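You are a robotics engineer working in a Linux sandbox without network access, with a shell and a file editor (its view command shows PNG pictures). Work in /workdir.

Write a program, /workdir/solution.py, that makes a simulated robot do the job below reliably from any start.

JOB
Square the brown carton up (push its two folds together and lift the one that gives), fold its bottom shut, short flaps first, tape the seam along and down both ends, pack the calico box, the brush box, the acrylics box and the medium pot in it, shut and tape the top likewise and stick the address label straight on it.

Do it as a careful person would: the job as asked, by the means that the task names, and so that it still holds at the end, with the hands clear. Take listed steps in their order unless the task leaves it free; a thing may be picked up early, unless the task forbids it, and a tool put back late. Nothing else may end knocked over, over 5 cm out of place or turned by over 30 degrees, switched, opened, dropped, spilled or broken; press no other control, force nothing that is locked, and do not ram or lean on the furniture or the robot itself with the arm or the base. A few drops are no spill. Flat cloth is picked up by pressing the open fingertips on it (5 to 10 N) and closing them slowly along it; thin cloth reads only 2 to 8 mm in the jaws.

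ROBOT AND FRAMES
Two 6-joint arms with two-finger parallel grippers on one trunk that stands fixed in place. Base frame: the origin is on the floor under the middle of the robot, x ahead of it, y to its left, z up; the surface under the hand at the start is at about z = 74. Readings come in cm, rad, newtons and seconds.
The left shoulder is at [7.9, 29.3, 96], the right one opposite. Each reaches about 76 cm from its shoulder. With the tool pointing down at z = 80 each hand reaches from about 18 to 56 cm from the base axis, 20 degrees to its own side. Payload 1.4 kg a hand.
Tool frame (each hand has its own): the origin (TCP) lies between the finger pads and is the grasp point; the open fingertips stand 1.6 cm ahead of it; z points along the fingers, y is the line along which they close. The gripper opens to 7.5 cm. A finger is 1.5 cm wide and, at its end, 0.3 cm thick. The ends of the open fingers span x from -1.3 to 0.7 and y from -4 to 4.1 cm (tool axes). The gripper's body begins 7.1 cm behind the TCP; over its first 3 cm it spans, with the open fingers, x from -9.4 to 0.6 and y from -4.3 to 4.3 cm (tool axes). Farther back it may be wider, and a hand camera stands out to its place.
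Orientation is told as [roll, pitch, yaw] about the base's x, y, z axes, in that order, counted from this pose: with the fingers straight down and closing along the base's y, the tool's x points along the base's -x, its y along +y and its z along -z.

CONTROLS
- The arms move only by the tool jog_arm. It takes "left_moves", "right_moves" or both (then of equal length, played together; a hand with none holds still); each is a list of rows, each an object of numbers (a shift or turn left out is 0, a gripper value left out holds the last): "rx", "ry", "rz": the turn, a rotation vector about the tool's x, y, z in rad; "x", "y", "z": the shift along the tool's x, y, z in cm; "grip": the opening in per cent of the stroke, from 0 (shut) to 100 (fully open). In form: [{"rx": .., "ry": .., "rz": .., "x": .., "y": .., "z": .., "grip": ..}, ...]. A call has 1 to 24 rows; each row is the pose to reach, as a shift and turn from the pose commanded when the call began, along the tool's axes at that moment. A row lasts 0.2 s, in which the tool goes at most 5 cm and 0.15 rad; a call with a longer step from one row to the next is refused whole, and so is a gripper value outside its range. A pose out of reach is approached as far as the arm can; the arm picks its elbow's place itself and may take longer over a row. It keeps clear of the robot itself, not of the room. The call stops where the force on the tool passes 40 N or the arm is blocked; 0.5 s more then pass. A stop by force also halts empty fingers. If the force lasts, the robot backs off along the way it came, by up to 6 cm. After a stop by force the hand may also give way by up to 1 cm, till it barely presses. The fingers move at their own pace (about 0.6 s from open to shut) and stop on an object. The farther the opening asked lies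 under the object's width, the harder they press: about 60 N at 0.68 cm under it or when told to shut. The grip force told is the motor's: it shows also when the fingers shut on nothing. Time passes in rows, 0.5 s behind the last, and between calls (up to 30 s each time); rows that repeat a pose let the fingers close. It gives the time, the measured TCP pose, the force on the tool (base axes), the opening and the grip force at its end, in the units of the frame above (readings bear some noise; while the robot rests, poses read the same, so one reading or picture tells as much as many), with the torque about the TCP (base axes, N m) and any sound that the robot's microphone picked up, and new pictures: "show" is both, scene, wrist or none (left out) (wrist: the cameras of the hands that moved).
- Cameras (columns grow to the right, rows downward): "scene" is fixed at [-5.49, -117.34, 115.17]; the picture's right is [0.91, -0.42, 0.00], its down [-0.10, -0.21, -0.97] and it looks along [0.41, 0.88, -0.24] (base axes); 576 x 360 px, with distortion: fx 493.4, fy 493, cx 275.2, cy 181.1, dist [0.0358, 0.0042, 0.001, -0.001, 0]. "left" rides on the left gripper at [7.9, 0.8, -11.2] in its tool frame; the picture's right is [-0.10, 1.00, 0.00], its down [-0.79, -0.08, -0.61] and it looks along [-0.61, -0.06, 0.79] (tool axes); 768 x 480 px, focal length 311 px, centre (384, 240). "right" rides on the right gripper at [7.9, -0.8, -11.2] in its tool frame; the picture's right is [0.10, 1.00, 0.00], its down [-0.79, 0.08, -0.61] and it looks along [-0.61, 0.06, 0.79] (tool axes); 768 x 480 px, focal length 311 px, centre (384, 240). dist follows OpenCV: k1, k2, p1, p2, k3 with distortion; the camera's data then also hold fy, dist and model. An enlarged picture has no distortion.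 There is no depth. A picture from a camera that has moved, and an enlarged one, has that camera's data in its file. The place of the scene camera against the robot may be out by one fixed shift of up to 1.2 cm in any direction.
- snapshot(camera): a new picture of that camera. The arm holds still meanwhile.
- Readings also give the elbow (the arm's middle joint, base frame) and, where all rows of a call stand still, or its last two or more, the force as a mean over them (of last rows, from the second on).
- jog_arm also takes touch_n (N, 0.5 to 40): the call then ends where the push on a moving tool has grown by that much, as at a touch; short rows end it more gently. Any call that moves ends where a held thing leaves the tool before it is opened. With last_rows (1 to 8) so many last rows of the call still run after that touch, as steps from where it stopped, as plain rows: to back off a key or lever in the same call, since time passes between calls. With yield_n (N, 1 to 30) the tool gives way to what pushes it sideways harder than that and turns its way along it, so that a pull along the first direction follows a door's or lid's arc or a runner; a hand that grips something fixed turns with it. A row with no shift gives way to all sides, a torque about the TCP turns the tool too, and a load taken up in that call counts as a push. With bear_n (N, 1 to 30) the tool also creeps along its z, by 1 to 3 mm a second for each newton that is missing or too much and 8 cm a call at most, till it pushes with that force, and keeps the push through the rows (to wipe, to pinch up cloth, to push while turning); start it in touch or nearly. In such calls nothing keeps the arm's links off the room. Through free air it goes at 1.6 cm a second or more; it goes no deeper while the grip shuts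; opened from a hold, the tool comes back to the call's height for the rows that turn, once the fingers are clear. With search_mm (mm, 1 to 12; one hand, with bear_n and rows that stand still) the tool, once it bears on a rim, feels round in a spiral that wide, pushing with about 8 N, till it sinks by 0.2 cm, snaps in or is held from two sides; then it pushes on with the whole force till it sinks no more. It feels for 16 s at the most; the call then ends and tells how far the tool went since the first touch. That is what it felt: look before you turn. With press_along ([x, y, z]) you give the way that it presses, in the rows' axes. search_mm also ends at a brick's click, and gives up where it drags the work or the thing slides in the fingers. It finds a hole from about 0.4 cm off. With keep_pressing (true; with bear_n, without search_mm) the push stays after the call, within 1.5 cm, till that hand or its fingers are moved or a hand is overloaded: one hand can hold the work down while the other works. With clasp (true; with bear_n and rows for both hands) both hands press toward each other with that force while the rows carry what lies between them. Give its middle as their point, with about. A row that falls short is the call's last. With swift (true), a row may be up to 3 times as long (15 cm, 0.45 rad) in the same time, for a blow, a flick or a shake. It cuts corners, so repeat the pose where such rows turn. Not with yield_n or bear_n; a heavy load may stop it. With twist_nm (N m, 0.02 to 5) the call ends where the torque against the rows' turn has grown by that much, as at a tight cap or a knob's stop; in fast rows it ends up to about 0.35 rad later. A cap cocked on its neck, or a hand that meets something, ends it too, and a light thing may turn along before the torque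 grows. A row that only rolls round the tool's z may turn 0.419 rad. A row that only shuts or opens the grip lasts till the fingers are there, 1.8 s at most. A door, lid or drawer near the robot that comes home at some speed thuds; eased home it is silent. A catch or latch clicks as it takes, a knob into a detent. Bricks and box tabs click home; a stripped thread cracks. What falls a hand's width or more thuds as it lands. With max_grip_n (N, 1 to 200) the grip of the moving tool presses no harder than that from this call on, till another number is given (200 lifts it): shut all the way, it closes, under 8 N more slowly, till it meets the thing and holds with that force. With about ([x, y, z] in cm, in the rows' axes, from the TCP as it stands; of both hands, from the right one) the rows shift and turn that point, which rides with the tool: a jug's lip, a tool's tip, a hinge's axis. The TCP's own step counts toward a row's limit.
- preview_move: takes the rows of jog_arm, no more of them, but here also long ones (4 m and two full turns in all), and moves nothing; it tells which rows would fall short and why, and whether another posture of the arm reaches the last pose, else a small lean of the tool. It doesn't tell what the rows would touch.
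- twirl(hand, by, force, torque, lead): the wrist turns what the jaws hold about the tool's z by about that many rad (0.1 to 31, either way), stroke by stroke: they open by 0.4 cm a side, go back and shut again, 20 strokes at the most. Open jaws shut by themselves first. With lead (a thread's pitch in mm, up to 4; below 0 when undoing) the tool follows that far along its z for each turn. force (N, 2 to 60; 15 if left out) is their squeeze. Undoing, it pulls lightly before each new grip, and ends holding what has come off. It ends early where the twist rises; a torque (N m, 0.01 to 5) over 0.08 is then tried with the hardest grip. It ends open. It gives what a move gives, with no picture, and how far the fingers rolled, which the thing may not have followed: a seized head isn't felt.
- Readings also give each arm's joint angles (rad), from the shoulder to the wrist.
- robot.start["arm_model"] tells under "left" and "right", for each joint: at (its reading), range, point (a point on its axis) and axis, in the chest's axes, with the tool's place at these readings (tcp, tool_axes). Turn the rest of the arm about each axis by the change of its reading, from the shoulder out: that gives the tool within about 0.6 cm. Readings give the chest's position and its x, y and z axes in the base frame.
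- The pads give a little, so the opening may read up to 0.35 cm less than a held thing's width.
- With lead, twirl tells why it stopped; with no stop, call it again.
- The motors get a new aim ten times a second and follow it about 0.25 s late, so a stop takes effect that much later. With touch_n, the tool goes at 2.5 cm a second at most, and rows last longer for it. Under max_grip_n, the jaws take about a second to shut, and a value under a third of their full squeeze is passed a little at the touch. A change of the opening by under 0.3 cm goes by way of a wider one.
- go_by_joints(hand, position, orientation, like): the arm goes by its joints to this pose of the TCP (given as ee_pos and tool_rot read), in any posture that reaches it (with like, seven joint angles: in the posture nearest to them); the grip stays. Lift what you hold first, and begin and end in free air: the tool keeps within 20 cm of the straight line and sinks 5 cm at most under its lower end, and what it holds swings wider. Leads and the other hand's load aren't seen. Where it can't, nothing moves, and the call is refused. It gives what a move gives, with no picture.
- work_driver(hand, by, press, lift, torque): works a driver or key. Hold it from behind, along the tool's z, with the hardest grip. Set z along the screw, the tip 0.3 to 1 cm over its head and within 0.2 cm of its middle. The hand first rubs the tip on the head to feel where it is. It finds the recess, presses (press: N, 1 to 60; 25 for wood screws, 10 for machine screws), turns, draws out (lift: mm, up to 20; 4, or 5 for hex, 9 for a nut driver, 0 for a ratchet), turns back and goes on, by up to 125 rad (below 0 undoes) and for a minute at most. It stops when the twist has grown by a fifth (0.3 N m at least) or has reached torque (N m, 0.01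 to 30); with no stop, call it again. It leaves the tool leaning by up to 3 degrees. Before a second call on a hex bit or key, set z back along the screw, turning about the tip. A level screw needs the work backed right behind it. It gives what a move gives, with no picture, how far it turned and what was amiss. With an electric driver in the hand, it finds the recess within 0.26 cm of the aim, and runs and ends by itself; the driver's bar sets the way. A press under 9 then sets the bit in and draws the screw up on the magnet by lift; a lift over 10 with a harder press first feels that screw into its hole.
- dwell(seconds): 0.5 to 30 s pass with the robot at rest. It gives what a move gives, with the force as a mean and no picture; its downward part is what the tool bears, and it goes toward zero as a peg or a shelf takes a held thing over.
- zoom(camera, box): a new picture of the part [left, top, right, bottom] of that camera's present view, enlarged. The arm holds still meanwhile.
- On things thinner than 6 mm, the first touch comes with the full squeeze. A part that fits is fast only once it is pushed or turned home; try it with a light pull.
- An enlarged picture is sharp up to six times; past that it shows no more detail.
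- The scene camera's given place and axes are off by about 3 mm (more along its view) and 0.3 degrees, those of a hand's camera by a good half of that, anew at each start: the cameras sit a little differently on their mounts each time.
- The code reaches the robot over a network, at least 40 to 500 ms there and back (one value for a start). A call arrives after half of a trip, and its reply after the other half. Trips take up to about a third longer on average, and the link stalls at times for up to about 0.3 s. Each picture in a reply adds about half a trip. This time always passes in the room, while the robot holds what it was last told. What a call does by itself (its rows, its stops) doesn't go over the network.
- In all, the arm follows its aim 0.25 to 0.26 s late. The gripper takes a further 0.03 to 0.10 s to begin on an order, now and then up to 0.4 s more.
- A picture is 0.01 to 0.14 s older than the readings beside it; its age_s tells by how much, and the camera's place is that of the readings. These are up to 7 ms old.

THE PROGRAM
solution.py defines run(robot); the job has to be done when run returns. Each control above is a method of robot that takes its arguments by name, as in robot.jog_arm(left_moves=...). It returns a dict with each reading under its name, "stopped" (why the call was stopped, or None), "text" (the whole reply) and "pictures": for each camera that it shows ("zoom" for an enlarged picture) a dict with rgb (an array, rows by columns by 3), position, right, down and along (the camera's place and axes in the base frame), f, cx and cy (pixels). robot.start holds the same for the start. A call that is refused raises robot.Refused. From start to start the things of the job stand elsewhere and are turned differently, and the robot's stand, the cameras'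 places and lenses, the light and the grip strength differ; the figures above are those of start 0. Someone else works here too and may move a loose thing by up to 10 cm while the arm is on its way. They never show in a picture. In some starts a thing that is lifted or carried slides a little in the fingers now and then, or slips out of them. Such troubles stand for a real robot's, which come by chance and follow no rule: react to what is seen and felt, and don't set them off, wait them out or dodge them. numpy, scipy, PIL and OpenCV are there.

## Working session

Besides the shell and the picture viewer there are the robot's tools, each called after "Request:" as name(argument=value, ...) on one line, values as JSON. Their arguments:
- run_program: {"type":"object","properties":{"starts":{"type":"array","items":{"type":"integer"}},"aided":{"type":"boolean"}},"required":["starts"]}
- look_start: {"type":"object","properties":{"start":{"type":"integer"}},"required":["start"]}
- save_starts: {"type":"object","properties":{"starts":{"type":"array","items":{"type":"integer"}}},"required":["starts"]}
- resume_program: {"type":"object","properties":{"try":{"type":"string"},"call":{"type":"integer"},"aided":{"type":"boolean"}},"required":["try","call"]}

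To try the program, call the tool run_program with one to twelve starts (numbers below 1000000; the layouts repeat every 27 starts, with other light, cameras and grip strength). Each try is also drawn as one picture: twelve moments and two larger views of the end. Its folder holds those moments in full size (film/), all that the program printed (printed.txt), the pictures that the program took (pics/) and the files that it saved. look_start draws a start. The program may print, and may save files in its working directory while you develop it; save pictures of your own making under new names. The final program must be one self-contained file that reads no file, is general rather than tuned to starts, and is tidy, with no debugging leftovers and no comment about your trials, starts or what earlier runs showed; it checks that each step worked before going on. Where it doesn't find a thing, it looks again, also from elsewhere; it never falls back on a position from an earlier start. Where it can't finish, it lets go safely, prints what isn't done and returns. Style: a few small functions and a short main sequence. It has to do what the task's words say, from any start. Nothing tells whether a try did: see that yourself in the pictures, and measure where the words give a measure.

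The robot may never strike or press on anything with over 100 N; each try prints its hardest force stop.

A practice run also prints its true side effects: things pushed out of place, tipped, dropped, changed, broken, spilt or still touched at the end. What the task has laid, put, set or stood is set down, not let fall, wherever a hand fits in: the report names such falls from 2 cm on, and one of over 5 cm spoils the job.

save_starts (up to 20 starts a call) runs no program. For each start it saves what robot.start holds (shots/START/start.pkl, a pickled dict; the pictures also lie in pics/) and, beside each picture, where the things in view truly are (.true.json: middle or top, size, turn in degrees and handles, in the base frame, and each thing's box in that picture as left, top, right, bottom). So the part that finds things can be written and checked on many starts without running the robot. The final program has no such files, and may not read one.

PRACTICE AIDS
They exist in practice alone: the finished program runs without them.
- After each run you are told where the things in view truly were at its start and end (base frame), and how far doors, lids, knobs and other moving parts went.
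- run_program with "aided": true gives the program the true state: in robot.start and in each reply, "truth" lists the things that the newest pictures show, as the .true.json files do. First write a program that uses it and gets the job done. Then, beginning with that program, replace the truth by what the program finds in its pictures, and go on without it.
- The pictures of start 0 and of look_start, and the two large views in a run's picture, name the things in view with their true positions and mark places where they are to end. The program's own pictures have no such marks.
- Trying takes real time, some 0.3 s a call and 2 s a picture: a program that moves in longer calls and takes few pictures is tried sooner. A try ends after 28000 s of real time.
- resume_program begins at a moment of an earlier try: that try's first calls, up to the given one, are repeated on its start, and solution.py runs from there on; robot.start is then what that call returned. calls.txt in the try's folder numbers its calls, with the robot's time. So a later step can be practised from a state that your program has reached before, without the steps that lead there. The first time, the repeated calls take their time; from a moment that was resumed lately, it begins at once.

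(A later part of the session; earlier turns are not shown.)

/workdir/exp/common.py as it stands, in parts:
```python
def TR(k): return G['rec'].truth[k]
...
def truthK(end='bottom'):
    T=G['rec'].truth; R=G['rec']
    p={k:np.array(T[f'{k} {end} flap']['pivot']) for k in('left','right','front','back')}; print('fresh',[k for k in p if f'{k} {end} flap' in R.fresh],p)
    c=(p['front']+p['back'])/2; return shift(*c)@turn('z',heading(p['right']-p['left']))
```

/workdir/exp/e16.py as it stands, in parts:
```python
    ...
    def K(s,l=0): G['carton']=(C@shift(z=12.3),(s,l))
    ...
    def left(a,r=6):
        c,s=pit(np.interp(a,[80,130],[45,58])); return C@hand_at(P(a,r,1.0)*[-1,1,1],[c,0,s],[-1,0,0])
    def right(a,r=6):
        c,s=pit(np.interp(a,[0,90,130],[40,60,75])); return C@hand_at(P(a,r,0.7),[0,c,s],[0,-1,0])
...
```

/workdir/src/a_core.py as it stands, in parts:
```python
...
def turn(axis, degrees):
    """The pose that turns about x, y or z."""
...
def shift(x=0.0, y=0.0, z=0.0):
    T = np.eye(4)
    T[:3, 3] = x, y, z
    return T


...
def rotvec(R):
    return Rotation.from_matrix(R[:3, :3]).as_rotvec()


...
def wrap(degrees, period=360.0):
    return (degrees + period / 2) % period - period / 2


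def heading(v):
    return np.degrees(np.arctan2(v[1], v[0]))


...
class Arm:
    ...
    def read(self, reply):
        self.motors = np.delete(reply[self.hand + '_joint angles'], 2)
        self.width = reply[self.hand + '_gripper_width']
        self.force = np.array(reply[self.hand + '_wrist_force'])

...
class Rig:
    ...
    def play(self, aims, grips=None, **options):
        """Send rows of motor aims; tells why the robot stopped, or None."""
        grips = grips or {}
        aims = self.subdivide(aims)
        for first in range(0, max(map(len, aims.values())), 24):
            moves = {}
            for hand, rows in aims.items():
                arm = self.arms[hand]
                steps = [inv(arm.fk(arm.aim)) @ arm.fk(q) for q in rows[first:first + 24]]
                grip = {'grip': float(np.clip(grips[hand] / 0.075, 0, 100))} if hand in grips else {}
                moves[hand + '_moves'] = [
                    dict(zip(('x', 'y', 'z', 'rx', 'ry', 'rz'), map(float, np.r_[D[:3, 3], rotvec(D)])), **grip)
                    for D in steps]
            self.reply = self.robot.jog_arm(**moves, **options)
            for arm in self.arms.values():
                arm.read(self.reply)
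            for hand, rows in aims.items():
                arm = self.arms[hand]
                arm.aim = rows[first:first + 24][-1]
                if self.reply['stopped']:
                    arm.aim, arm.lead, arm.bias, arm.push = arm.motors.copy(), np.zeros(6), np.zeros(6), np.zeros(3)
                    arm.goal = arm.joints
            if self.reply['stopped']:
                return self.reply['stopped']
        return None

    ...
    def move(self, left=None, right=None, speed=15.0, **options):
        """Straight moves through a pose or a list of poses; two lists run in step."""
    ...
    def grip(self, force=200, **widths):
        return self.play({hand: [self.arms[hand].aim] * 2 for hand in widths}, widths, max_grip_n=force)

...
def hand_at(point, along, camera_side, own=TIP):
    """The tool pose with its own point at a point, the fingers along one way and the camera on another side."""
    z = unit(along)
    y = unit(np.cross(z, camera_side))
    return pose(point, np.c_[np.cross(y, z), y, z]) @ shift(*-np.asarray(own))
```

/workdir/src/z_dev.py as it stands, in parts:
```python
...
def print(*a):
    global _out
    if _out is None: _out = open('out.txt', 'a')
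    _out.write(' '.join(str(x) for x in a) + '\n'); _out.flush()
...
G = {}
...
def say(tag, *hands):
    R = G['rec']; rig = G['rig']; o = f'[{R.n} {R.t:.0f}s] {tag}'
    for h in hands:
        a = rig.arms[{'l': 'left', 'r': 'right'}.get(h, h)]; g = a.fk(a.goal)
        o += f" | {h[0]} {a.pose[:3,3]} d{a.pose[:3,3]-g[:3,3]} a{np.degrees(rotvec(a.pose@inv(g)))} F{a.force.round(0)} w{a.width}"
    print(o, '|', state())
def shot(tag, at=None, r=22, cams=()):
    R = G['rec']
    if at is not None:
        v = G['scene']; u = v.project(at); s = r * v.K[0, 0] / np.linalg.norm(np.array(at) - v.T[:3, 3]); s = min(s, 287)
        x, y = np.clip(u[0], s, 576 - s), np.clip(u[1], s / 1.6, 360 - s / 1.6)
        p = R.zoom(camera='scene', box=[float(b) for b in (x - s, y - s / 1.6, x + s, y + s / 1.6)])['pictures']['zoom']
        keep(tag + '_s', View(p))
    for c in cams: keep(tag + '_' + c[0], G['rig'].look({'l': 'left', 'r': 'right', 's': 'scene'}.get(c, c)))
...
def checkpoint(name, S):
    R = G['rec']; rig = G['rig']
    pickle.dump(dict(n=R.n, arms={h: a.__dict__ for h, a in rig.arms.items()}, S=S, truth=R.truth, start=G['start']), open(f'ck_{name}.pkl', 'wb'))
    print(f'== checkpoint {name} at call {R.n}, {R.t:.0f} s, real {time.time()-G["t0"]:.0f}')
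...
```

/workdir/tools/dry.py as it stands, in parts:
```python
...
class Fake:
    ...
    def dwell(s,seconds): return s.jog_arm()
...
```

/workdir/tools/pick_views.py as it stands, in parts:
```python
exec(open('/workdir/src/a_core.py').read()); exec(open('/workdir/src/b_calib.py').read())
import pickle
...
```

View /workdir/tmp/a.png

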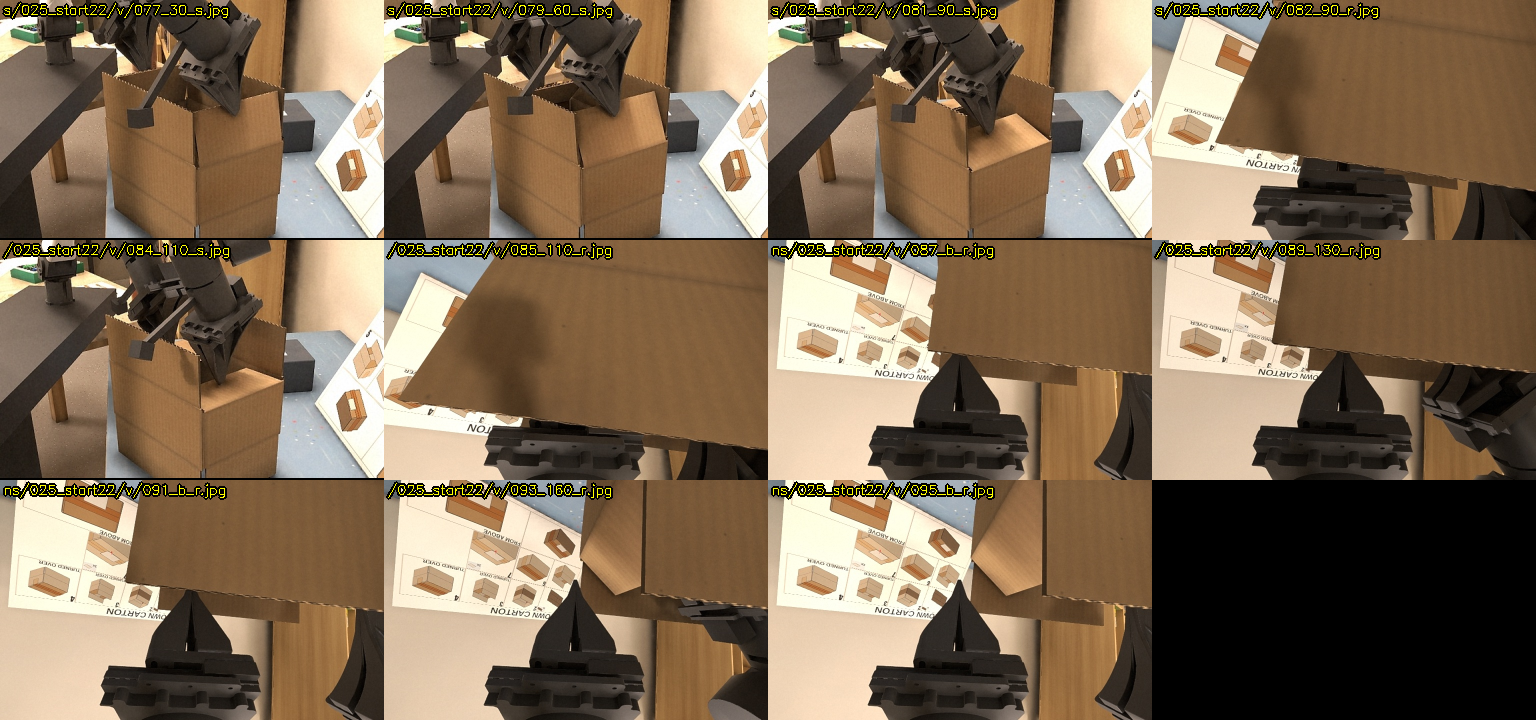

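```bash
cd /workdir && python3 - <<'E'
s=open('exp/e16.py').read()
s=s[:s.index("    K(0)")]+'''    K(110)
    def look(tag): rig.look('right'); say(tag)
    for t in(1,10,30,60,120):
        L.push=R.push=np.array([0,0,-4.])
        rig.move([left(a) for a in (90,100,112)],[right(a) for a in (90,100,112)],speed=6)
        for k in range((t+29)//30): rig.robot.dwell(seconds=min(t,30))
        look(f'held {t}')
        L.push=R.push=np.zeros(3)
        rig.move([left(a) for a in (90,60,45)],[right(a) for a in (90,60,45)]); look('back')
    rig.robot.dwell(seconds=30); look('later')
    checkpoint('short',S)
'''
open('exp/e17.py','w').write(s)
E
./mk exp/e17.py runs/025_start22/ck_90.pkl
```

```text
04:14:33
   [83] !! LR 2.5 body-body
   [84] !! LR 2.5 body-body
[85 0s] held 1 | C[40.4,
   [86] !! LR 2.7 body-body
[87 0s] back | C[40.4, -
   [88] !! rE 0.8 body-urgt / LR 2.5 body-body
   [89] !! LR 2.5 body-body
[90 0s] held 10 | C[40.4
   [91] !! LR 2.7 body-body
[92 0s] back | C[40.4, -
   [93] !! rE 0.8 body-urgt / LR 2.5 body-body
   [94] !! LR 2.5 body-body
[95 0s] held 30 | C[40.4
   [96] !! LR 2.7 body-body
[97 0s] back | C[40.4, -
   [98] !! rE 0.8 body-urgt / LR 2.5 body-body
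   [99] !! LR 2.5 body-body
   [100] !! LR 2.5 body-body
[101 0s] held 60 | C[40.
   [102] !! LR 2.7 body-body
[103 0s] back | C[40.4, 
   [104] !! rE 0.8 body-urgt / LR 2.5 body-body
   [105] !! LR 2.5 body-body
   [106] !! LR 2.5 body-body
   [107] !! LR 2.5 body-body
   [108] !! LR 2.5 body-body
[109 0s] held 120 | C[40
   [110] !! LR 2.7 body-body
[111 0s] back | C[40.4, 
end 113 calls 0 s real 1 cpu 1
```

Request:
resume_program(try="025_start22", call=82, aided=true)

```text
start 22: the program ran to its end; ended at 427 s after 31 calls; force stops 0; side effects: none; picture: runs/026_start22/film.png
truly, at the start (base frame, cm): brown carton middle [47.9, -12.0, 74.2], turned -74.0 degrees; calico box middle [40.2, 4.0, 75.8], turned 16.0 degrees; brown carton inside top [43.8, -13.2, 81.8], turned -74.0 degrees; brush box middle [38.2, 10.7, 75.0], turned 16.0 degrees; acrylics box middle [27.9, 18.3, 75.7], turned -150.0 degrees; medium pot middle [46.8, 27.6, 75.9], turned 43.0 degrees; address label middle [56.1, 14.8, 81.5], turned -74.0 degrees; brown carton left bottom flap middle [39.0, -10.9, 74.8], turned to 0.0 degrees (shut 90.0, open 0.0); brown carton front bottom flap middle [39.6, -14.4, 74.2], turned to 0.0 degrees (shut 90.0, open 0.0); brown carton left wall middle [46.9, -8.7, 74.8], turned to 2.0 degrees (shut 90.0, open 0.0); brown carton back bottom flap middle [43.7, -28.8, 75.1], turned to 0.0 degrees (shut 90.0, open 0.0); label feeder middle [59.8, 15.8, 77.7], turned -74.0 degrees; brown carton left top flap middle [54.8, -6.4, 74.8], turned to 0.0 degrees (shut 90.0, open 0.0); brown carton right bottom flap middle [45.1, -32.1, 74.4], turned to -0.0 degrees (shut 90.0, open 0.0); brown carton back wall middle [52.0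, -26.4, 75.1], turned to 178.0 degrees (shut 90.0, open 0.0); brown carton front top flap middle [56.2, -9.7, 74.2], turned to 0.0 degrees (shut 90.0, open 0.0)
truly, at the end (base frame, cm): brown carton middle [38.2, -20.7, 86.4], turned -43.0 degrees; address label middle [56.1, 14.8, 81.5], turned -74.0 degrees; brown carton left bottom flap middle [38.1, -10.3, 91.9], turned to 73.9 degrees (shut 90.0, open 0.0); brown carton right bottom flap middle [49.3, -20.4, 92.0], turned to 72.2 degrees (shut 90.0, open 0.0); brown carton left wall middle [35.6, -7.7, 86.4], turned to 87.4 degrees (shut 90.0, open 0.0); brown carton front bottom flap middle [38.2, -20.8, 95.0], turned to -1.1 degrees (shut 90.0, open 0.0); brown carton right wall middle [51.9, -23.0, 86.4], turned to 87.4 degrees (shut 90.0, open 0.0); brown carton back bottom flap middle [49.3, -9.9, 95.0], turned to -1.1 degrees (shut 90.0, open 0.0); brown carton back wall middle [49.2, -10.0, 86.4], turned to 92.6 degrees (shut 90.0, open 0.0); brown carton right top flap middle [51.9, -23.0, 78.2], turned to -0.0 degrees (shut 90.0, open 0.0); brown carton front top flap middle [38.2, -20.7, 77.8], turned to 0.2 degrees (shut 90.0, open 0.0); red tape gun middle [62.5, -49.0, 76.9], turned 26.0 degrees; carton leaflet middle [82.1, -12.1, 87.3], turned -74.0 degrees; label feeder middle [59.8, 15.8, 77.7], turned -74.0 degrees
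truly, parts that move: brown carton left bottom flap turns from 90 (shut) to 0 (open) degrees: 0 at the start, 0 to 122.8 on the way, 73.9 at the end; brown carton front bottom flap turns from 90 (shut) to 0 (open) degrees: 0 at the start, -3.9 to 0 on the way, -1.1 at the end; brown carton left wall turns from 90 (shut) to 0 (open) degrees: 2 at the start, 2 to 90.1 on the way, 87.4 at the end; brown carton back bottom flap turns from 90 (shut) to 0 (open) degrees: 0 at the start, -1.5 to 0.9 on the way, -1.1 at the end; brown carton left top flap turns from 90 (shut) to 0 (open) degrees: 0 at the start, 0 to 0 on the way, 0 at the end; brown carton right bottom flap turns from 90 (shut) to 0 (open) degrees: -0 at the start, -0 to 120.5 on the way, 72.2 at the end; brown carton back wall turns from 90 (shut) to 0 (open) degrees: 178 at the start, 89.9 to 178 on the way, 92.6 at the end; brown carton front top flap turns from 90 (shut) to 0 (open) degrees: 0 at the start, -0.3 to 0.8 on the way, 0.2 at the end
```

```bash
cd /workdir && ./show 4 384
```

```text
04:18:37
## runs/026_start22
[85 151s] held 1 | C[39.4, -21.7, 86.4] y-42 t90 W 90 90 90 B l120 r113 f-2 b-2 T l-0? r-0 f1 b1
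[87 153s] back | C[39.4, -21.7, 86.4] y-42 t90 W 90 90 90 B l66 r62 f-2 b-2 T l-0? r-0 f1 b1
[90 166s] held 10 | C[38.8, -21.2, 86.4] y-43 t90 W 88 92 88 B l122 r117 f-1 b-1 T l-0? r-0 f1 b1
[92 168s] back | C[38.8, -21.3, 86.4] y-42 t90 W 88 92 88 B l73 r70 f-1 b-1 T l-0? r-0 f1 b1
[95 201s] held 30 | C[38.5, -21.0, 86.4] y-43 t90 W 87 93 87 B l123 r118 f-1 b-1 T l-0? r-0 f0 b1
[97 203s] back | C[38.6, -21.1, 86.4] y-43 t90 W 87 93 87 B l74 r71 f-1 b-1 T l-0? r-0 f0 b1
[101 267s] held 60 | C[38.6, -21.0, 86.4] y-43 t90 W 87 93 87 B l123 r118 f-1 b-1 T l-0? r-0 f0 b1
[103 269s] back | C[38.6, -21.1, 86.4] y-43 t90 W 87 93 87 B l74 r71 f-1 b-1 T l-0? r-0 f0 b1
[109 394s] held 120 | C[38.2, -20.6, 86.4] y-43 t90 W 87 93 87 B l122 r120 f-1 b-1 T l-0? r-0 f0 b1
[111 396s] back | C[38.2, -20.7, 86.4] y-43 t90 W 87 93 87 B l74 r72 f-1 b-1 T l-0? r-0 f0 b1
[113 427s] later | C[38.2, -20.7, 86.4] y-43 t90 W 87 93 87 B l74 r72 f-1 b-1 T l-0? r-0 f0 b1
== checkpoint short at call 113, 427 s, real 204
end 113 calls 427 s real 204 cpu 1
```

```bash
cd /workdir
cat > exp/e18.py <<'E'
def experiment(rig,S):
    C=S['C']=shift(43.7,-15.35,74)@turn('z',-43); L,R=rig.left,rig.right; at=[45,-14,90]
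    def K(s,l=0): G['carton']=(C@shift(z=12.3),(s,l))
    def P(a,r=5.8,o=0.9):
        s,c=np.sin(np.radians(a)),np.cos(np.radians(a)); return np.array([0,7.5-r*s+o*c,17.2+r*c+o*s])
    d=lambda h,p:(turn('z',h)@turn('y',p))[:3,0]
    left=lambda a: C@hand_at(P(a),d(-55,35),[0,0,-1])
    right=lambda a: C@hand_at(P(a)*[1,-1,1],d(75,40),[0,0,-1])
    K(74); up=shift(z=8)
    rig.move([up@L.pose,up@left(-20),left(-20)],[shift(z=5)@R.pose,up@right(-20),right(-20)],hold=3); say('pre','l','r')
    a0=-20
    for top in(10,30,60,90,110):
        n=5*np.array([0,-np.cos(np.radians(top)),-np.sin(np.radians(top))]); L.push=C[:3,:3]@n; R.push=C[:3,:3]@(n*[1,-1,1])
        K(90,top); rig.move([left(a) for a in range(a0+10,top+1,10)],[right(a) for a in range(a0+10,top+1,10)],speed=6,hold=3); a0=top
        shot(f'{top}',at,30); say(f'{top}','l','r')
    L.push=R.push=np.array([0,0,-14.]); rig.move(left(110),right(110)); rig.robot.dwell(seconds=8); shot('held',at,30); say('held','l','r')
    L.push=R.push=np.zeros(3)
    rig.move([left(a) for a in (90,60,30)],[right(a) for a in (90,60,30)]); shot('b',at,30,cams='r'); say('back')
    checkpoint('long',S)
E
./mk exp/e18.py runs/026_start22/ck_short.pkl
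```

```text
04:19:00
Traceback (most recent call last):
  File "/workdir/solution.py", line 525, in run
    experiment(rig, S)
    ~~~~~~~~~~^^^^^^^^
  File "/workdir/solution.py", line 562, in experiment
    rig.move([up@L.pose,up@left(-20),left(-20)],[shift(z=5)@R.pose,up@right(-20),right(-20)],hold=3); say('pre','l','r')
    ~~~~~~~~^^^^^^^^^^^^^^^^^^^^^^^^^^^^^^^^^^^^^^^^^^^^^^^^^^^^^^^^^^^^^^^^^^^^^^^^^^^^^^^^^^^^^^^^
  File "/workdir/solution.py", line 231, in move
    raise Unfinished(f'the {hand} hand cannot reach {way[k][:3, 3].round()}')
sol.Unfinished: the left hand cannot reach [ 51.  -6. 105.]

end 113 calls 0 s real 0 cpu 1
```

```bash
cd /workdir && sed -i 's/d(-55,35)/d(np.interp(a,[0,60],[-35,-50]),np.interp(a,[0,90],[15,30]))/; s/up=shift(z=8)/up=shift(z=5)/' exp/e18.py && ./mk exp/e18.py runs/026_start22/ck_short.pkl
```

```text
04:19:05
   [121] !! LR 1.4 tipB-tipA
[122 0s] 90 | l [ 44.9 -
   [123] !! LR 1.7 tipB-tipA / lE 0.4 finB-unear
[124 0s] 110 | l [ 44.8 
   [125] !! LR 1.7 tipB-tipA / lE 0.4 finB-unear
   [126] !! LR 1.7 tipB-tipA / lE 0.4 finB-unear
[127 0s] held | l [ 45.1
   [128] !! LR 1.4 body-body / lE -0.9 body-ulft / rE -0.6 finB-wrgt
[130 0s] back | C[38.2, 
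end 130 calls 0 s real 0 cpu 1
```

Request:
resume_program(try="026_start22", call=113, aided=true)

```text
start 22: the program ran to its end; ended at 455 s after 17 calls; force stops 1, the hardest at 40 N; side effects: kit carton is still touched; kit carton back is still touched; kit carton back bottom is still touched; kit carton front bottom is still touched; picture: runs/027_start22/film.png
truly, at the start (base frame, cm): brown carton middle [47.9, -12.0, 74.2], turned -74.0 degrees; calico box middle [40.2, 4.0, 75.8], turned 16.0 degrees; brown carton inside top [43.8, -13.2, 81.8], turned -74.0 degrees; brush box middle [38.2, 10.7, 75.0], turned 16.0 degrees; acrylics box middle [27.9, 18.3, 75.7], turned -150.0 degrees; medium pot middle [46.8, 27.6, 75.9], turned 43.0 degrees; address label middle [56.1, 14.8, 81.5], turned -74.0 degrees; brown carton left bottom flap middle [39.0, -10.9, 74.8], turned to 0.0 degrees (shut 90.0, open 0.0); brown carton front bottom flap middle [39.6, -14.4, 74.2], turned to 0.0 degrees (shut 90.0, open 0.0); brown carton left wall middle [46.9, -8.7, 74.8], turned to 2.0 degrees (shut 90.0, open 0.0); brown carton back bottom flap middle [43.7, -28.8, 75.1], turned to 0.0 degrees (shut 90.0, open 0.0); label feeder middle [59.8, 15.8, 77.7], turned -74.0 degrees; brown carton left top flap middle [54.8, -6.4, 74.8], turned to 0.0 degrees (shut 90.0, open 0.0); brown carton right bottom flap middle [45.1, -32.1, 74.4], turned to -0.0 degrees (shut 90.0, open 0.0); brown carton back wall middle [52.0, -26.4, 75.1], turned to 178.0 degrees (shut 90.0, open 0.0); brown carton front top flap middle [56.2, -9.7, 74.2], turned to 0.0 degrees (shut 90.0, open 0.0)
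truly, at the end (base frame, cm): brown carton middle [39.9, -21.4, 91.8], turned -44.0 degrees; calico box middle [40.2, 4.0, 75.8], turned 16.0 degrees; brush box middle [38.2, 10.7, 75.0], turned 16.0 degrees; acrylics box middle [27.9, 18.3, 75.7], turned -150.0 degrees; medium pot middle [46.8, 27.6, 75.9], turned 43.0 degrees; address label middle [56.1, 14.8, 81.5], turned -74.0 degrees; brown carton back wall middle [50.9, -10.7, 91.7], turned to 92.0 degrees (shut 90.0, open 0.0); brown carton front bottom flap middle [39.5, -20.6, 100.4], turned to 2.8 degrees (shut 90.0, open 0.0); brown carton back bottom flap middle [50.3, -10.1, 100.3], turned to 1.5 degrees (shut 90.0, open 0.0); brown carton left bottom flap middle [39.6, -10.5, 96.4], turned to 73.8 degrees (shut 90.0, open 0.0); brown carton left wall middle [37.4, -8.4, 90.6], turned to 88.0 degrees (shut 90.0, open 0.0); brown carton front top flap middle [40.5, -22.1, 83.2], turned to -0.1 degrees (shut 90.0, open 0.0); brown carton right bottom flap middle [50.5, -20.8, 98.1], turned to 72.2 degrees (shut 90.0, open 0.0); brown carton left top flap middle [38.0, -9.0, 82.4], turned to -0.0 degrees (shut 90.0, open 0.0); brown carton right wall middle [53.5, -23.8, 92.9], turned to 88.0 degrees (shut 90.0, open 0.0); brown carton right top flap middle [54.0, -24.4, 84.7], turned to -0.0 degrees (shut 90.0, open 0.0)
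truly, parts that move: brown carton left bottom flap turns from 90 (shut) to 0 (open) degrees: 0 at the start, 0 to 122.8 on the way, 73.8 at the end; brown carton front bottom flap turns from 90 (shut) to 0 (open) degrees: 0 at the start, -1.6 to 9.6 on the way, 2.8 at the end; brown carton left wall turns from 90 (shut) to 0 (open) degrees: 2 at the start, 2 to 90.1 on the way, 88 at the end; brown carton back bottom flap turns from 90 (shut) to 0 (open) degrees: 0 at the start, -1.5 to 9.6 on the way, 1.5 at the end; brown carton left top flap turns from 90 (shut) to 0 (open) degrees: 0 at the start, 0 to 0 on the way, -0 at the end; brown carton right bottom flap turns from 90 (shut) to 0 (open) degrees: -0 at the start, -0 to 120.5 on the way, 72.2 at the end; brown carton back wall turns from 90 (shut) to 0 (open) degrees: 178 at the start, 89.9 to 178 on the way, 92 at the end; brown carton front top flap turns from 90 (shut) to 0 (open) degrees: 0 at the start, -8.8 to 0.8 on the way, -0.1 at the end
```

```bash
cd /workdir && ./show 4 384
```

```text
04:25:39
## runs/027_start22
[114 431s] pre | l [50.8 -5.5 95.8] d[ 0.4  0.7 -0.7] a[0.7 0.2 0.8] F[1. 0. 1.] w0.0 | r [ 35.3 -23.8  97.3] d[-0.2 -0.1  0.1] a[-0.1 -0.6 -0.8] F[-0.  1.  0.] w0.0 | C[38.2, -20.7, 86.4] y-43 t90 W 87 93 87 B l74 r72 f-1 b-1 T l-0? r-0 f0 b1?
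[116 433s] 10 | l [48.  -8.6 96.4] d[-0.5 -0.2 -0.9] a[ 0.4  0.8 -1.4] F[1. 4. 1.] w0.0 | r [ 37.6 -21.8  97.3] d[ 0.2 -0.3 -0.5] a[-0.8  0.4 -0.8] F[-5. -5. -0.] w0.0 | C[37.9, -21.2, 86.4] y-44 t90 W 90 90 90 B l74 r72 f9 b8 T l-0? r-0 f0 b1?
[118 435s] 30 | l [49.  -8.5 96.6] d[ 1.8  1.3 -0.4] a[ 1.1 -2.7  2.3] F[2. 8. 2.] w0.0 | r [ 38.5 -21.2  97.3] d[-0.3 -1.1 -0.2] a[-2.2  0.9 -2.6] F[-11.  -9.   7.] w0.0 | C[38.8, -20.7, 86.4] y-45 t90 W 90 90 90 B l74 r72 f10 b8 T l-0? r-0 f-3 b1?
[120 437s] 60 | l [51.4 -8.5 96.5] d[5.6 3.1 1.2] a[ 1.2 -9.   7.5] F[ 5. 10.  6.] w0.0 | r [ 40.  -20.4  95.5] d[-0.5 -2.2 -0.2] a[-3.5  1.3 -4.1] F[-12. -10.  14.] w0.0 | C[40.4, -19.8, 86.3] y-49 t90 W 90 90 90 B l74 r73 f10 b9 T l-0? r-0 f-9 b1?
[122 439s] 90 | l [52.3 -8.3 94.2] d[7.4 4.3 1.6] a[  2.4 -11.1  10.4] F[ 6. 11.  6.] w0.0 | r [ 39.9 -20.4  91.4] d[-1.5 -3.1 -1.5] a[-5.6  4.2 -5.2] F[-10.  -9.  16.] w0.0 | C[40.9, -19.5, 86.4] y-49 t90 W 90 90 90 B l74 r73 f3 b10 T l-0? r-0 f-6 b1?
   [123] !! stopped in row 3 (right hand): the force on the tool passed its limit at 40 N (the readings are from after the stop); the commanded pose is now the measured one
[124 440s] 110 | l [52.7 -8.5 93.8] d[0. 0. 0.] a[0. 0. 0.] F[0. 2. 0.] w0.0 | r [ 39.6 -20.4  90. ] d[0. 0. 0.] a[0. 0. 0.] F[-1. -3.  2.] w0.0 | C[41.1, -19.8, 86.4] y-48 t90 W 90 90 90 B l74 r72 f9 b8 T l-0? r-0 f-1 b1?
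   [125] !! stopped in row 8 (left hand): the arm was blocked (hand on something outside); the commanded pose is now the measured one
[127 452s] held | l [50.8 -6.4 89.7] d[0. 0. 0.] a[0. 0. 0.] F[3. 2. 3.] w0.0 | r [ 39.  -20.   88.9] d[0. 0. 0.] a[0. 0. 0.] F[-4. -3.  4.] w0.0 | C[41.1, -19.7, 86.4] y-47 t90 W 90 90 90 B l74 r73 f10 b9 T l-0? r-0 f-0 b1?
[130 454s] back | C[39.9, -21.4, 91.8] y-44 t91 W 88 92 88 B l74 r72 f3 b2 T l-0 r-0 f-0 b1?
== checkpoint long at call 130, 454 s, real 51
end 130 calls 454 s real 51 cpu 1
```

View /workdir/tmp/a.png

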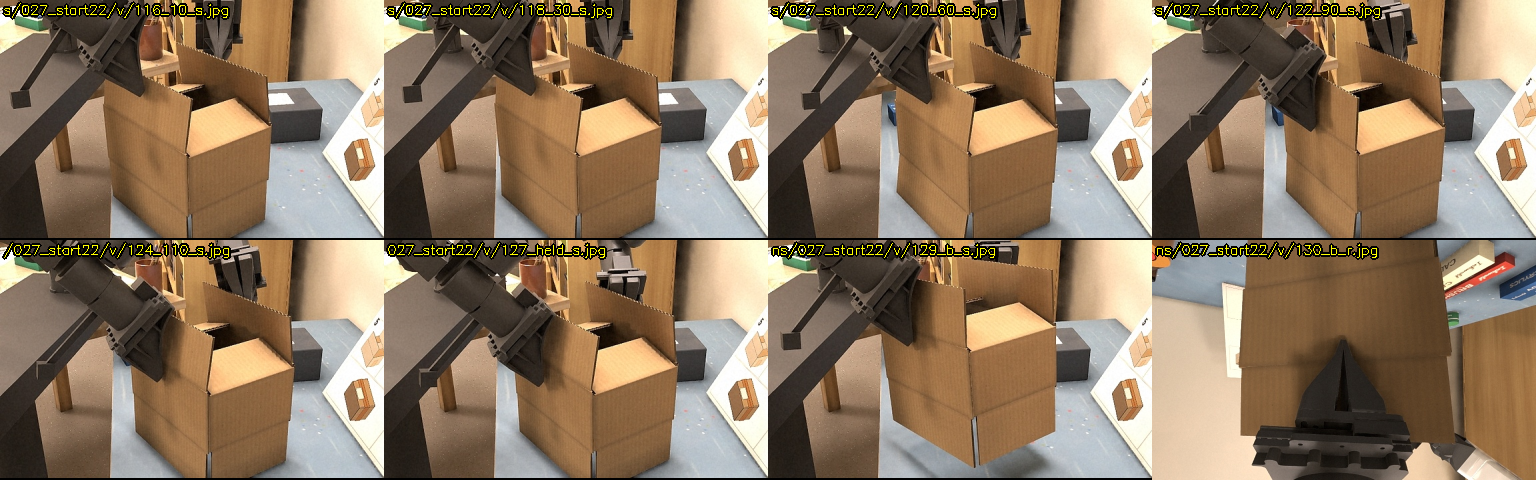

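```bash
cd /workdir
python3 - <<'E'
s=open('exp/common.py').read()
s=s.replace("; print('fresh',[k for k in p if f'{k} {end} flap' in R.fresh],p)","; stale=[k for k in p if f'{k} {end} flap' not in R.fresh]\n    if stale: print('stale',stale)")
s=s.replace("c=(p['front']+p['back'])/2; return shift(*c)@turn('z',heading(p['right']-p['left']))","c=(p['left']+p['right'])/2; h=wrap(heading(p['right']-p['left'])+45,180)-45; print('C',c,round(h)); return shift(*c[:2],74)@turn('z',h)")
s+='''dirn=lambda h,p:(turn('z',h)@turn('y',p))[:3,0]
def onflap(a,r,o): s,c=np.sin(np.radians(a)),np.cos(np.radians(a)); return -r*s+o*c, r*c+o*s
'''
open('exp/common.py','w').write(s)
E
cat > exp/e19.py <<'E'
def experiment(rig,S):
    C=S['C']; L,R=rig.left,rig.right; at=[45,-14,91]
    def K(s,l=0): G['carton']=(C@shift(z=12.3),(s,l))
    def P(a,r,o): u,z=onflap(a,r,o); return np.array([11+u,0,16.8+z])
    left=lambda a: C@hand_at(P(a,6,1.0)*[-1,1,1],dirn(0,np.interp(a,[80,130],[45,58])),[-1,0,0])
    right=lambda a: C@hand_at(P(a,6,0.7),dirn(90,np.interp(a,[0,90,130],[40,60,75])),[0,-1,0])
    K(110); L.push=R.push=np.array([0,0,-4.])
    rig.move([left(a) for a in (90,100,112)],[right(a) for a in (90,100,115)],speed=6); rig.robot.dwell(seconds=8)
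    L.push=R.push=np.zeros(3)
    W=lambda z: C@hand_at([0,-3.7,z],dirn(90,76),[0,-1,0])
    def Q(a,r=5.8,o=0.9): u,z=onflap(a,r,o); return np.array([0,7.5+u,17.2+z])
    lleft=lambda a: C@hand_at(Q(a),dirn(np.interp(a,[0,60],[-35,-50]),np.interp(a,[0,90],[15,30])),[0,0,-1])
    lright=lambda a: C@hand_at(Q(a)*[1,-1,1],dirn(75,40),[0,0,-1])
    rig.move([left(60),left(0),left(-30)],[W(22),W(23),W(23)]); shot('back',at,30); say('back'); C=truthK(); K(72)
    rig.move([C@hand_at([-14,10,24],dirn(-20,25),[0,0,-1]),lleft(-12)],[W(22),W(21)],grips=dict(right=4.5)); say('pre','r'); checkpoint('w',S)
    rig.move(right=W(17.6),speed=5,hold=3); say('in','r')
    for w in(6.2,6.6,7.0):
        rig.grip(15,right=w); say(f'open {w} f {rig.reply["right_grip_force"]}','r')
    shot('open',at,22,cams='r'); say('')
    K(90); R.push=np.array([0,0,-3.])
    rig.move(right=W(15.4),speed=3,hold=3); f=rig.reply["right_grip_force"]; shot('down',at,22,cams='r'); say(f'down f {f}','r')
    a0=-10
    for top in(20,40,60):
        n=5*np.array([0,-np.cos(np.radians(top)),-np.sin(np.radians(top))]); L.push=C[:3,:3]@n; R.push=C[:3,:3]@[0,-n[1]*.7,-3]
        rig.move([lleft(a) for a in range(a0+10,top+1,10)],[W(15.4) for a in range(a0+10,top+1,10)],speed=6,hold=3); a0=top
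        shot(f'{top}',at,22); say(f'{top}','l','r')
    S['C']=C; checkpoint('60',S)
E
./mk exp/e19.py runs/025_start22/ck_90.pkl
```

```text
04:26:44
   [83] !! LR 2.7 body-body
   [84] !! LR 2.7 body-body
   [85] !! LR 1.4 body-body
[86 0s] back | C[40.4, -
stale ['left', 'right', 'front', 'back']
C [ 45.8 -16.6  90.8] -42
   [94] !! rE 0.5 body-urgt
[96 0s] down f 0.1 | r [
   [97] !! rE 0.5 body-urgt / lE -0.2 finB-ulft / LR 2.4 tipB-body
[98 0s] 20 | l [ 49.8 -1
   [99] !! LR 1.5 tipB-body / lE -0.7 finB-ulft / rE 0.5 body-urgt
[100 0s] 40 | l [ 48.7 -
   [101] !! LR 0.6 finB-body / lE -0.7 finA-ulft / rE 0.5 body-urgt
[102 0s] 60 | l [ 47.8 -
end 102 calls 0 s real 1 cpu 2
```

Request:
resume_program(try="025_start22", call=82, aided=true)

```text
start 22: the program ran to its end; ended at 178 s after 20 calls; force stops 0; side effects: kit carton back bottom is still touched; kit carton left bottom is still touched; kit carton right bottom is still touched; picture: runs/028_start22/film.png
truly, at the start (base frame, cm): brown carton middle [47.9, -12.0, 74.2], turned -74.0 degrees; calico box middle [40.2, 4.0, 75.8], turned 16.0 degrees; brown carton inside top [43.8, -13.2, 81.8], turned -74.0 degrees; brush box middle [38.2, 10.7, 75.0], turned 16.0 degrees; acrylics box middle [27.9, 18.3, 75.7], turned -150.0 degrees; medium pot middle [46.8, 27.6, 75.9], turned 43.0 degrees; address label middle [56.1, 14.8, 81.5], turned -74.0 degrees; brown carton left bottom flap middle [39.0, -10.9, 74.8], turned to 0.0 degrees (shut 90.0, open 0.0); brown carton front bottom flap middle [39.6, -14.4, 74.2], turned to 0.0 degrees (shut 90.0, open 0.0); brown carton left wall middle [46.9, -8.7, 74.8], turned to 2.0 degrees (shut 90.0, open 0.0); brown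 carton back bottom flap middle [43.7, -28.8, 75.1], turned to 0.0 degrees (shut 90.0, open 0.0); label feeder middle [59.8, 15.8, 77.7], turned -74.0 degrees; brown carton left top flap middle [54.8, -6.4, 74.8], turned to 0.0 degrees (shut 90.0, open 0.0); brown carton right bottom flap middle [45.1, -32.1, 74.4], turned to -0.0 degrees (shut 90.0, open 0.0); brown carton back wall middle [52.0, -26.4, 75.1], turned to 178.0 degrees (shut 90.0, open 0.0); brown carton front top flap middle [56.2, -9.7, 74.2], turned to 0.0 degrees (shut 90.0, open 0.0)
truly, at the end (base frame, cm): brown carton middle [38.6, -22.1, 86.4], turned -44.0 degrees; acrylics box middle [27.9, 18.3, 75.7], turned -150.0 degrees; address label middle [56.1, 14.8, 81.5], turned -74.0 degrees; brown carton back bottom flap middle [48.8, -11.4, 95.0], turned to 8.5 degrees (shut 90.0, open 0.0); brown carton front bottom flap middle [38.5, -22.2, 95.0], turned to -1.4 degrees (shut 90.0, open 0.0); brown carton back wall middle [49.2, -11.0, 86.4], turned to 89.3 degrees (shut 90.0, open 0.0); brown carton right bottom flap middle [49.3, -21.9, 92.0], turned to 71.7 degrees (shut 90.0, open 0.0); brown carton left bottom flap middle [38.6, -11.3, 91.6], turned to 78.5 degrees (shut 90.0, open 0.0); brown carton right wall middle [51.9, -24.4, 86.4], turned to 90.7 degrees (shut 90.0, open 0.0); brown carton left wall middle [35.9, -8.7, 86.4], turned to 90.6 degrees (shut 90.0, open 0.0); brown carton front top flap middle [38.8, -21.9, 77.7], turned to 5.1 degrees (shut 90.0, open 0.0); brown carton back top flap middle [49.3, -10.8, 77.8], turned to -3.0 degrees (shut 90.0, open 0.0); brown carton right top flap middle [51.9, -24.4, 78.1], turned to -0.0 degrees (shut 90.0, open 0.0); brown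 carton left top flap middle [35.9, -8.7, 78.1], turned to -0.0 degrees (shut 90.0, open 0.0); label feeder middle [59.8, 15.8, 77.7], turned -74.0 degrees; carton leaflet middle [82.1, -12.1, 87.3], turned -74.0 degrees
truly, parts that move: brown carton left bottom flap turns from 90 (shut) to 0 (open) degrees: 0 at the start, 0 to 121.7 on the way, 78.5 at the end; brown carton front bottom flap turns from 90 (shut) to 0 (open) degrees: 0 at the start, -1.6 to 0 on the way, -1.4 at the end; brown carton left wall turns from 90 (shut) to 0 (open) degrees: 2 at the start, 2 to 92 on the way, 90.6 at the end; brown carton back bottom flap turns from 90 (shut) to 0 (open) degrees: 0 at the start, -1.5 to 10.7 on the way, 8.5 at the end; brown carton left top flap turns from 90 (shut) to 0 (open) degrees: 0 at the start, 0 to 0 on the way, -0 at the end; brown carton right bottom flap turns from 90 (shut) to 0 (open) degrees: -0 at the start, -0 to 115.3 on the way, 71.7 at the end; brown carton back wall turns from 90 (shut) to 0 (open) degrees: 178 at the start, 88 to 178 on the way, 89.3 at the end; brown carton front top flap turns from 90 (shut) to 0 (open) degrees: 0 at the start, -0.7 to 5.1 on the way, 5.1 at the end
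```

```bash
cd /workdir && ./show 4 384
```

```text
04:28:22
## runs/028_start22
[86 161s] back | C[39.0, -21.9, 86.4] y-43 t90 W 92 88 92 B l72 r68 f-1 b-2 T l-0? r-0 f1 b2?
C [ 44.  -16.1  90.8] -43
[87 164s] pre | r [ 41.1 -19.3  96.2] d[ 0.  -0.  -0.3] a[-0.5 -0.1 -0.4] F[2. 0. 1.] w4.55 | C[39.0, -21.9, 86.4] y-43 t90 W 92 88 92 B l72 r68 f-1 b-2 T l-0? r-0 f1 b2?
== checkpoint w at call 87, 164 s, real 25
[88 166s] in | r [ 41.1 -19.2  93.1] d[0. 0. 0.] a[-0.6 -0.4 -0.5] F[ 0. -1.  2.] w4.55 | C[39.0, -21.9, 86.4] y-43 t90 W 92 88 92 B l72 r68 f-1 b-2 T l-0? r-0 f1 b2?
[89 167s] open 6.2 f 0.0 | r [ 41.  -19.2  93. ] d[-0. -0. -0.] a[-0.6 -0.3 -0.5] F[1. 0. 1.] w6.24 | C[39.0, -21.9, 86.4] y-43 t90 W 92 88 92 B l72 r68 f-1 b-2 T l-0? r-0 f1 b2?
[90 168s] open 6.6 f 0.0 | r [ 41.  -19.2  93. ] d[-0.1  0.  -0. ] a[-0.6 -0.3 -0.7] F[ 0. -0.  1.] w6.63 | C[39.0, -21.9, 86.4] y-43 t90 W 92 88 92 B l72 r68 f-1 b-2 T l-0? r-0 f1 b2?
[91 169s] open 7.0 f 0.0 | r [ 41.1 -19.2  93. ] d[-0.   0.1 -0. ] a[-0.7 -0.5 -0.4] F[-1.  0.  6.] w6.86 | C[38.9, -21.8, 86.4] y-44 t90 W 92 88 92 B l72 r68 f-1 b-2 T l-0? r-0 f1 b2?
[93 169s]  | C[38.9, -21.8, 86.4] y-44 t90 W 92 88 92 B l72 r68 f-1 b-2 T l-0? r-0 f1 b2?
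[96 172s] down f 0.0 | r [ 41.1 -19.3  92.2] d[ 0.1 -0.   1.3] a[-1.4 -1.6 -0.6] F[-2.  1. 17.] w6.5 | C[39.0, -21.7, 86.4] y-44 t90 W 91 89 91 B l78 r72 f-1 b-1 T l-0? r-0 f0 b2?
[98 174s] 20 | l [49.  -9.  96.6] d[ 0.8  0.8 -0.5] a[ 0.9 -1.5  0.6] F[2. 5. 0.] w0.0 | r [ 41.3 -19.1  92.2] d[0.3 0.1 1.4] a[-1.5 -2.4  0.3] F[-5. -3. 15.] w6.5 | C[39.1, -21.6, 86.4] y-44 t90 W 91 89 91 B l78 r72 f-1 b9 T l-0? r-0 f-1 b2?
[100 176s] 40 | l [49.2 -9.7 96.3] d[ 2.2  1.5 -0.2] a[ 0.8 -3.2  2.6] F[2. 8. 4.] w0.0 | r [ 41.2 -19.2  92.3] d[ 0.2 -0.   1.4] a[-1.9 -2.4  0.8] F[-5. -3. 16.] w6.5 | C[39.0, -21.8, 86.4] y-44 t90 W 90 89 91 B l78 r72 f-1 b11 T l-0? r-0 f1 b2?
[102 178s] 60 | l [49.5 -9.8 93.8] d[ 3.3  2.6 -1.5] a[ 2.8 -3.9  5. ] F[4. 8. 2.] w0.0 | r [ 40.9 -19.7  92.2] d[-0.2 -0.4  1.3] a[-3.  -1.6  0.4] F[-6. -3. 16.] w6.53 | C[38.6, -22.1, 86.4] y-44 t90 W 91 89 91 B l78 r72 f-1 b8 T l-0 r-0 f5 b-3
== checkpoint 60 at call 102, 178 s, real 51
end 102 calls 178 s real 51 cpu 1
```

View /workdir/tmp/a.png

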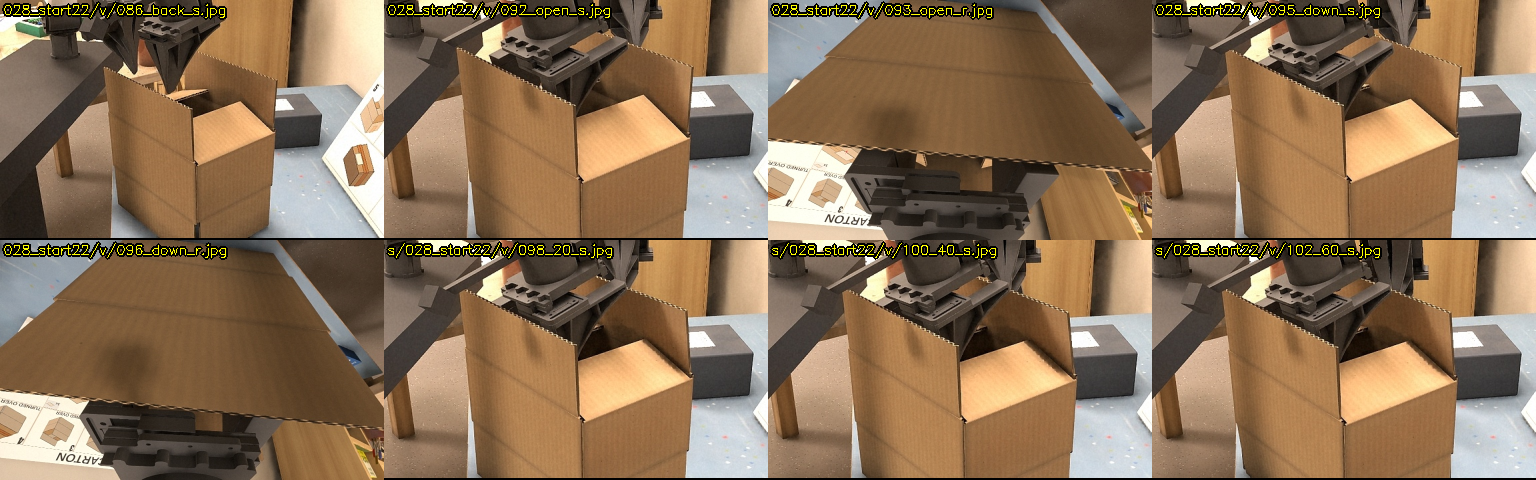

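```bash
cd /workdir && python3 - <<'E'
s=open('src/a_core.py').read()
old=s[s.index("                grip = {'grip'"):s.index("            self.reply = self.robot.jog_arm")]
new='''                moves[hand + '_moves'] = [
                    dict(zip(('x', 'y', 'z', 'rx', 'ry', 'rz'), map(float, np.r_[D[:3, 3], rotvec(D)]))) for D in steps]
                if hand in grips:
                    widths = np.atleast_1d(grips[hand])
                    widths = np.interp(np.linspace(0, 1, len(rows)), np.linspace(0, 1, len(widths)), widths)
                    for row, width in zip(moves[hand + '_moves'], widths[first:]):
                        row['grip'] = float(np.clip(width / 0.075, 0, 100))
'''
open('src/a_core.py','w').write(s.replace(old,new))
s=open('exp/e19.py').read()
a=s.index("    K(110)"); b=s.index("    W=lambda"); c=s.index("    rig.move([left(60)")
s=s[:a]+s[b:c].replace("np.array([0,7.5+u","np.array([-5,7.5+u")+'''    C=shift(44,-16.1,74)@turn('z',-43); K(72)
    rig.move(right=W(17.8),speed=5,hold=3); rig.grip(right=7.5); say('in','r'); w=R.width
    K(90); R.push=np.array([0,0,-4.])
    rig.move(right=W(15.2),speed=2,hold=0,grips=dict(right=[w+.2,6.6,6.35])); shot('down',at,22); say(f'down','r')
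    a0=-10
    for top in(20,50):
        n=6*np.array([0,-np.cos(np.radians(top)),-np.sin(np.radians(top))]); L.push=C[:3,:3]@n; R.push=C[:3,:3]@[0,-n[1]*.7,-3]
        rig.move([lleft(a) for a in range(a0+10,top+1,10)],[W(15.2) for a in range(a0+10,top+1,10)],speed=6,hold=3); a0=top
        shot(f'{top}',at,22); say(f'{top}','l','r')
    S['C']=C; checkpoint('50',S)
    if not G.get('dry') and TR('back bottom flap')['now']<25: return
    L.push=np.array([0,0,-7.]); R.push=np.zeros(3); K(90,50)
    rig.move(lleft(50),W(15.4)); rig.grip(right=3); rig.move(right=[W(26.5),shift(z=5)@lright(-20),lright(-12)],grips=dict(right=0)); shot('out',at,22); say('out','l','r')
    b0=-10
    for top in(50,80,100):
        n=6*np.array([0,-np.cos(np.radians(top)),-np.sin(np.radians(top))]); L.push=C[:3,:3]@n; R.push=C[:3,:3]@(n*[1,-1,1]); K(90,top)
        rig.move([lleft(max(a,50)) for a in range(b0+10,top+1,10)],[lright(a) for a in range(b0+10,top+1,10)],speed=6,hold=3); b0=top
        shot(f'{top}',at,22); say(f'{top}','l','r')
    L.push=R.push=np.array([0,0,-12.]); rig.move(lleft(105),lright(105)); rig.robot.dwell(seconds=6); shot('held',at,22); say('held','l','r')
    L.push=R.push=np.zeros(3); up=shift(z=8)
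    rig.move(up@lleft(70),up@lright(70)); shot('b',at,22,cams='r'); say('back'); S['C']=truthK()
    checkpoint('long',S)
'''
open('exp/e20.py','w').write(s)
E
./mk exp/e20.py runs/028_start22/ck_w.pkl
```

```text
04:28:46
   [90] !! rE 0.7 body-urgt
[91 0s] down | r [ 41.  
   [92] !! rE 0.7 body-urgt / LR 2.0 tipB-finA / lE -0.2 finB-ulft
[93 0s] 20 | l [44.6 -6.
   [94] !! LR 1.2 tipB-finA / lE -0.7 finB-ulft / rE 0.7 body-urgt
[95 0s] 50 | l [42.9 -8.
   [96] !! LR 1.3 tipB-finA / rE -0.5 finB-urgt
   [97] !! LR 1.7 tipA-body / rE -0.7 finA-urgt
   [98] !! LR 2.7 finA-body
[99 0s] out | l [42.6 -8
   [102] !! LR 1.8 tipB-tipA
[103 0s] 80 | l [41.8 -9
   [104] !! LR 1.4 tipB-tipB
[105 0s] 100 | l [ 41.5 
   [106] !! LR 1.5 tipB-tipB / lE 0.4 finB-unear
   [107] !! LR 1.5 tipB-tipB / lE 0.4 finB-unear
[108 0s] held | l [ 41.7
   [109] !! LR 2.2 tipB-tipA / lE -0.8 finB-unear / rE -0.5 finA-wrgt
[111 0s] back | C[39.0, 
stale ['left', 'right', 'front', 'back']
C [ 44.  -16.1  90.8] -43
end 111 calls 0 s real 1 cpu 2
```

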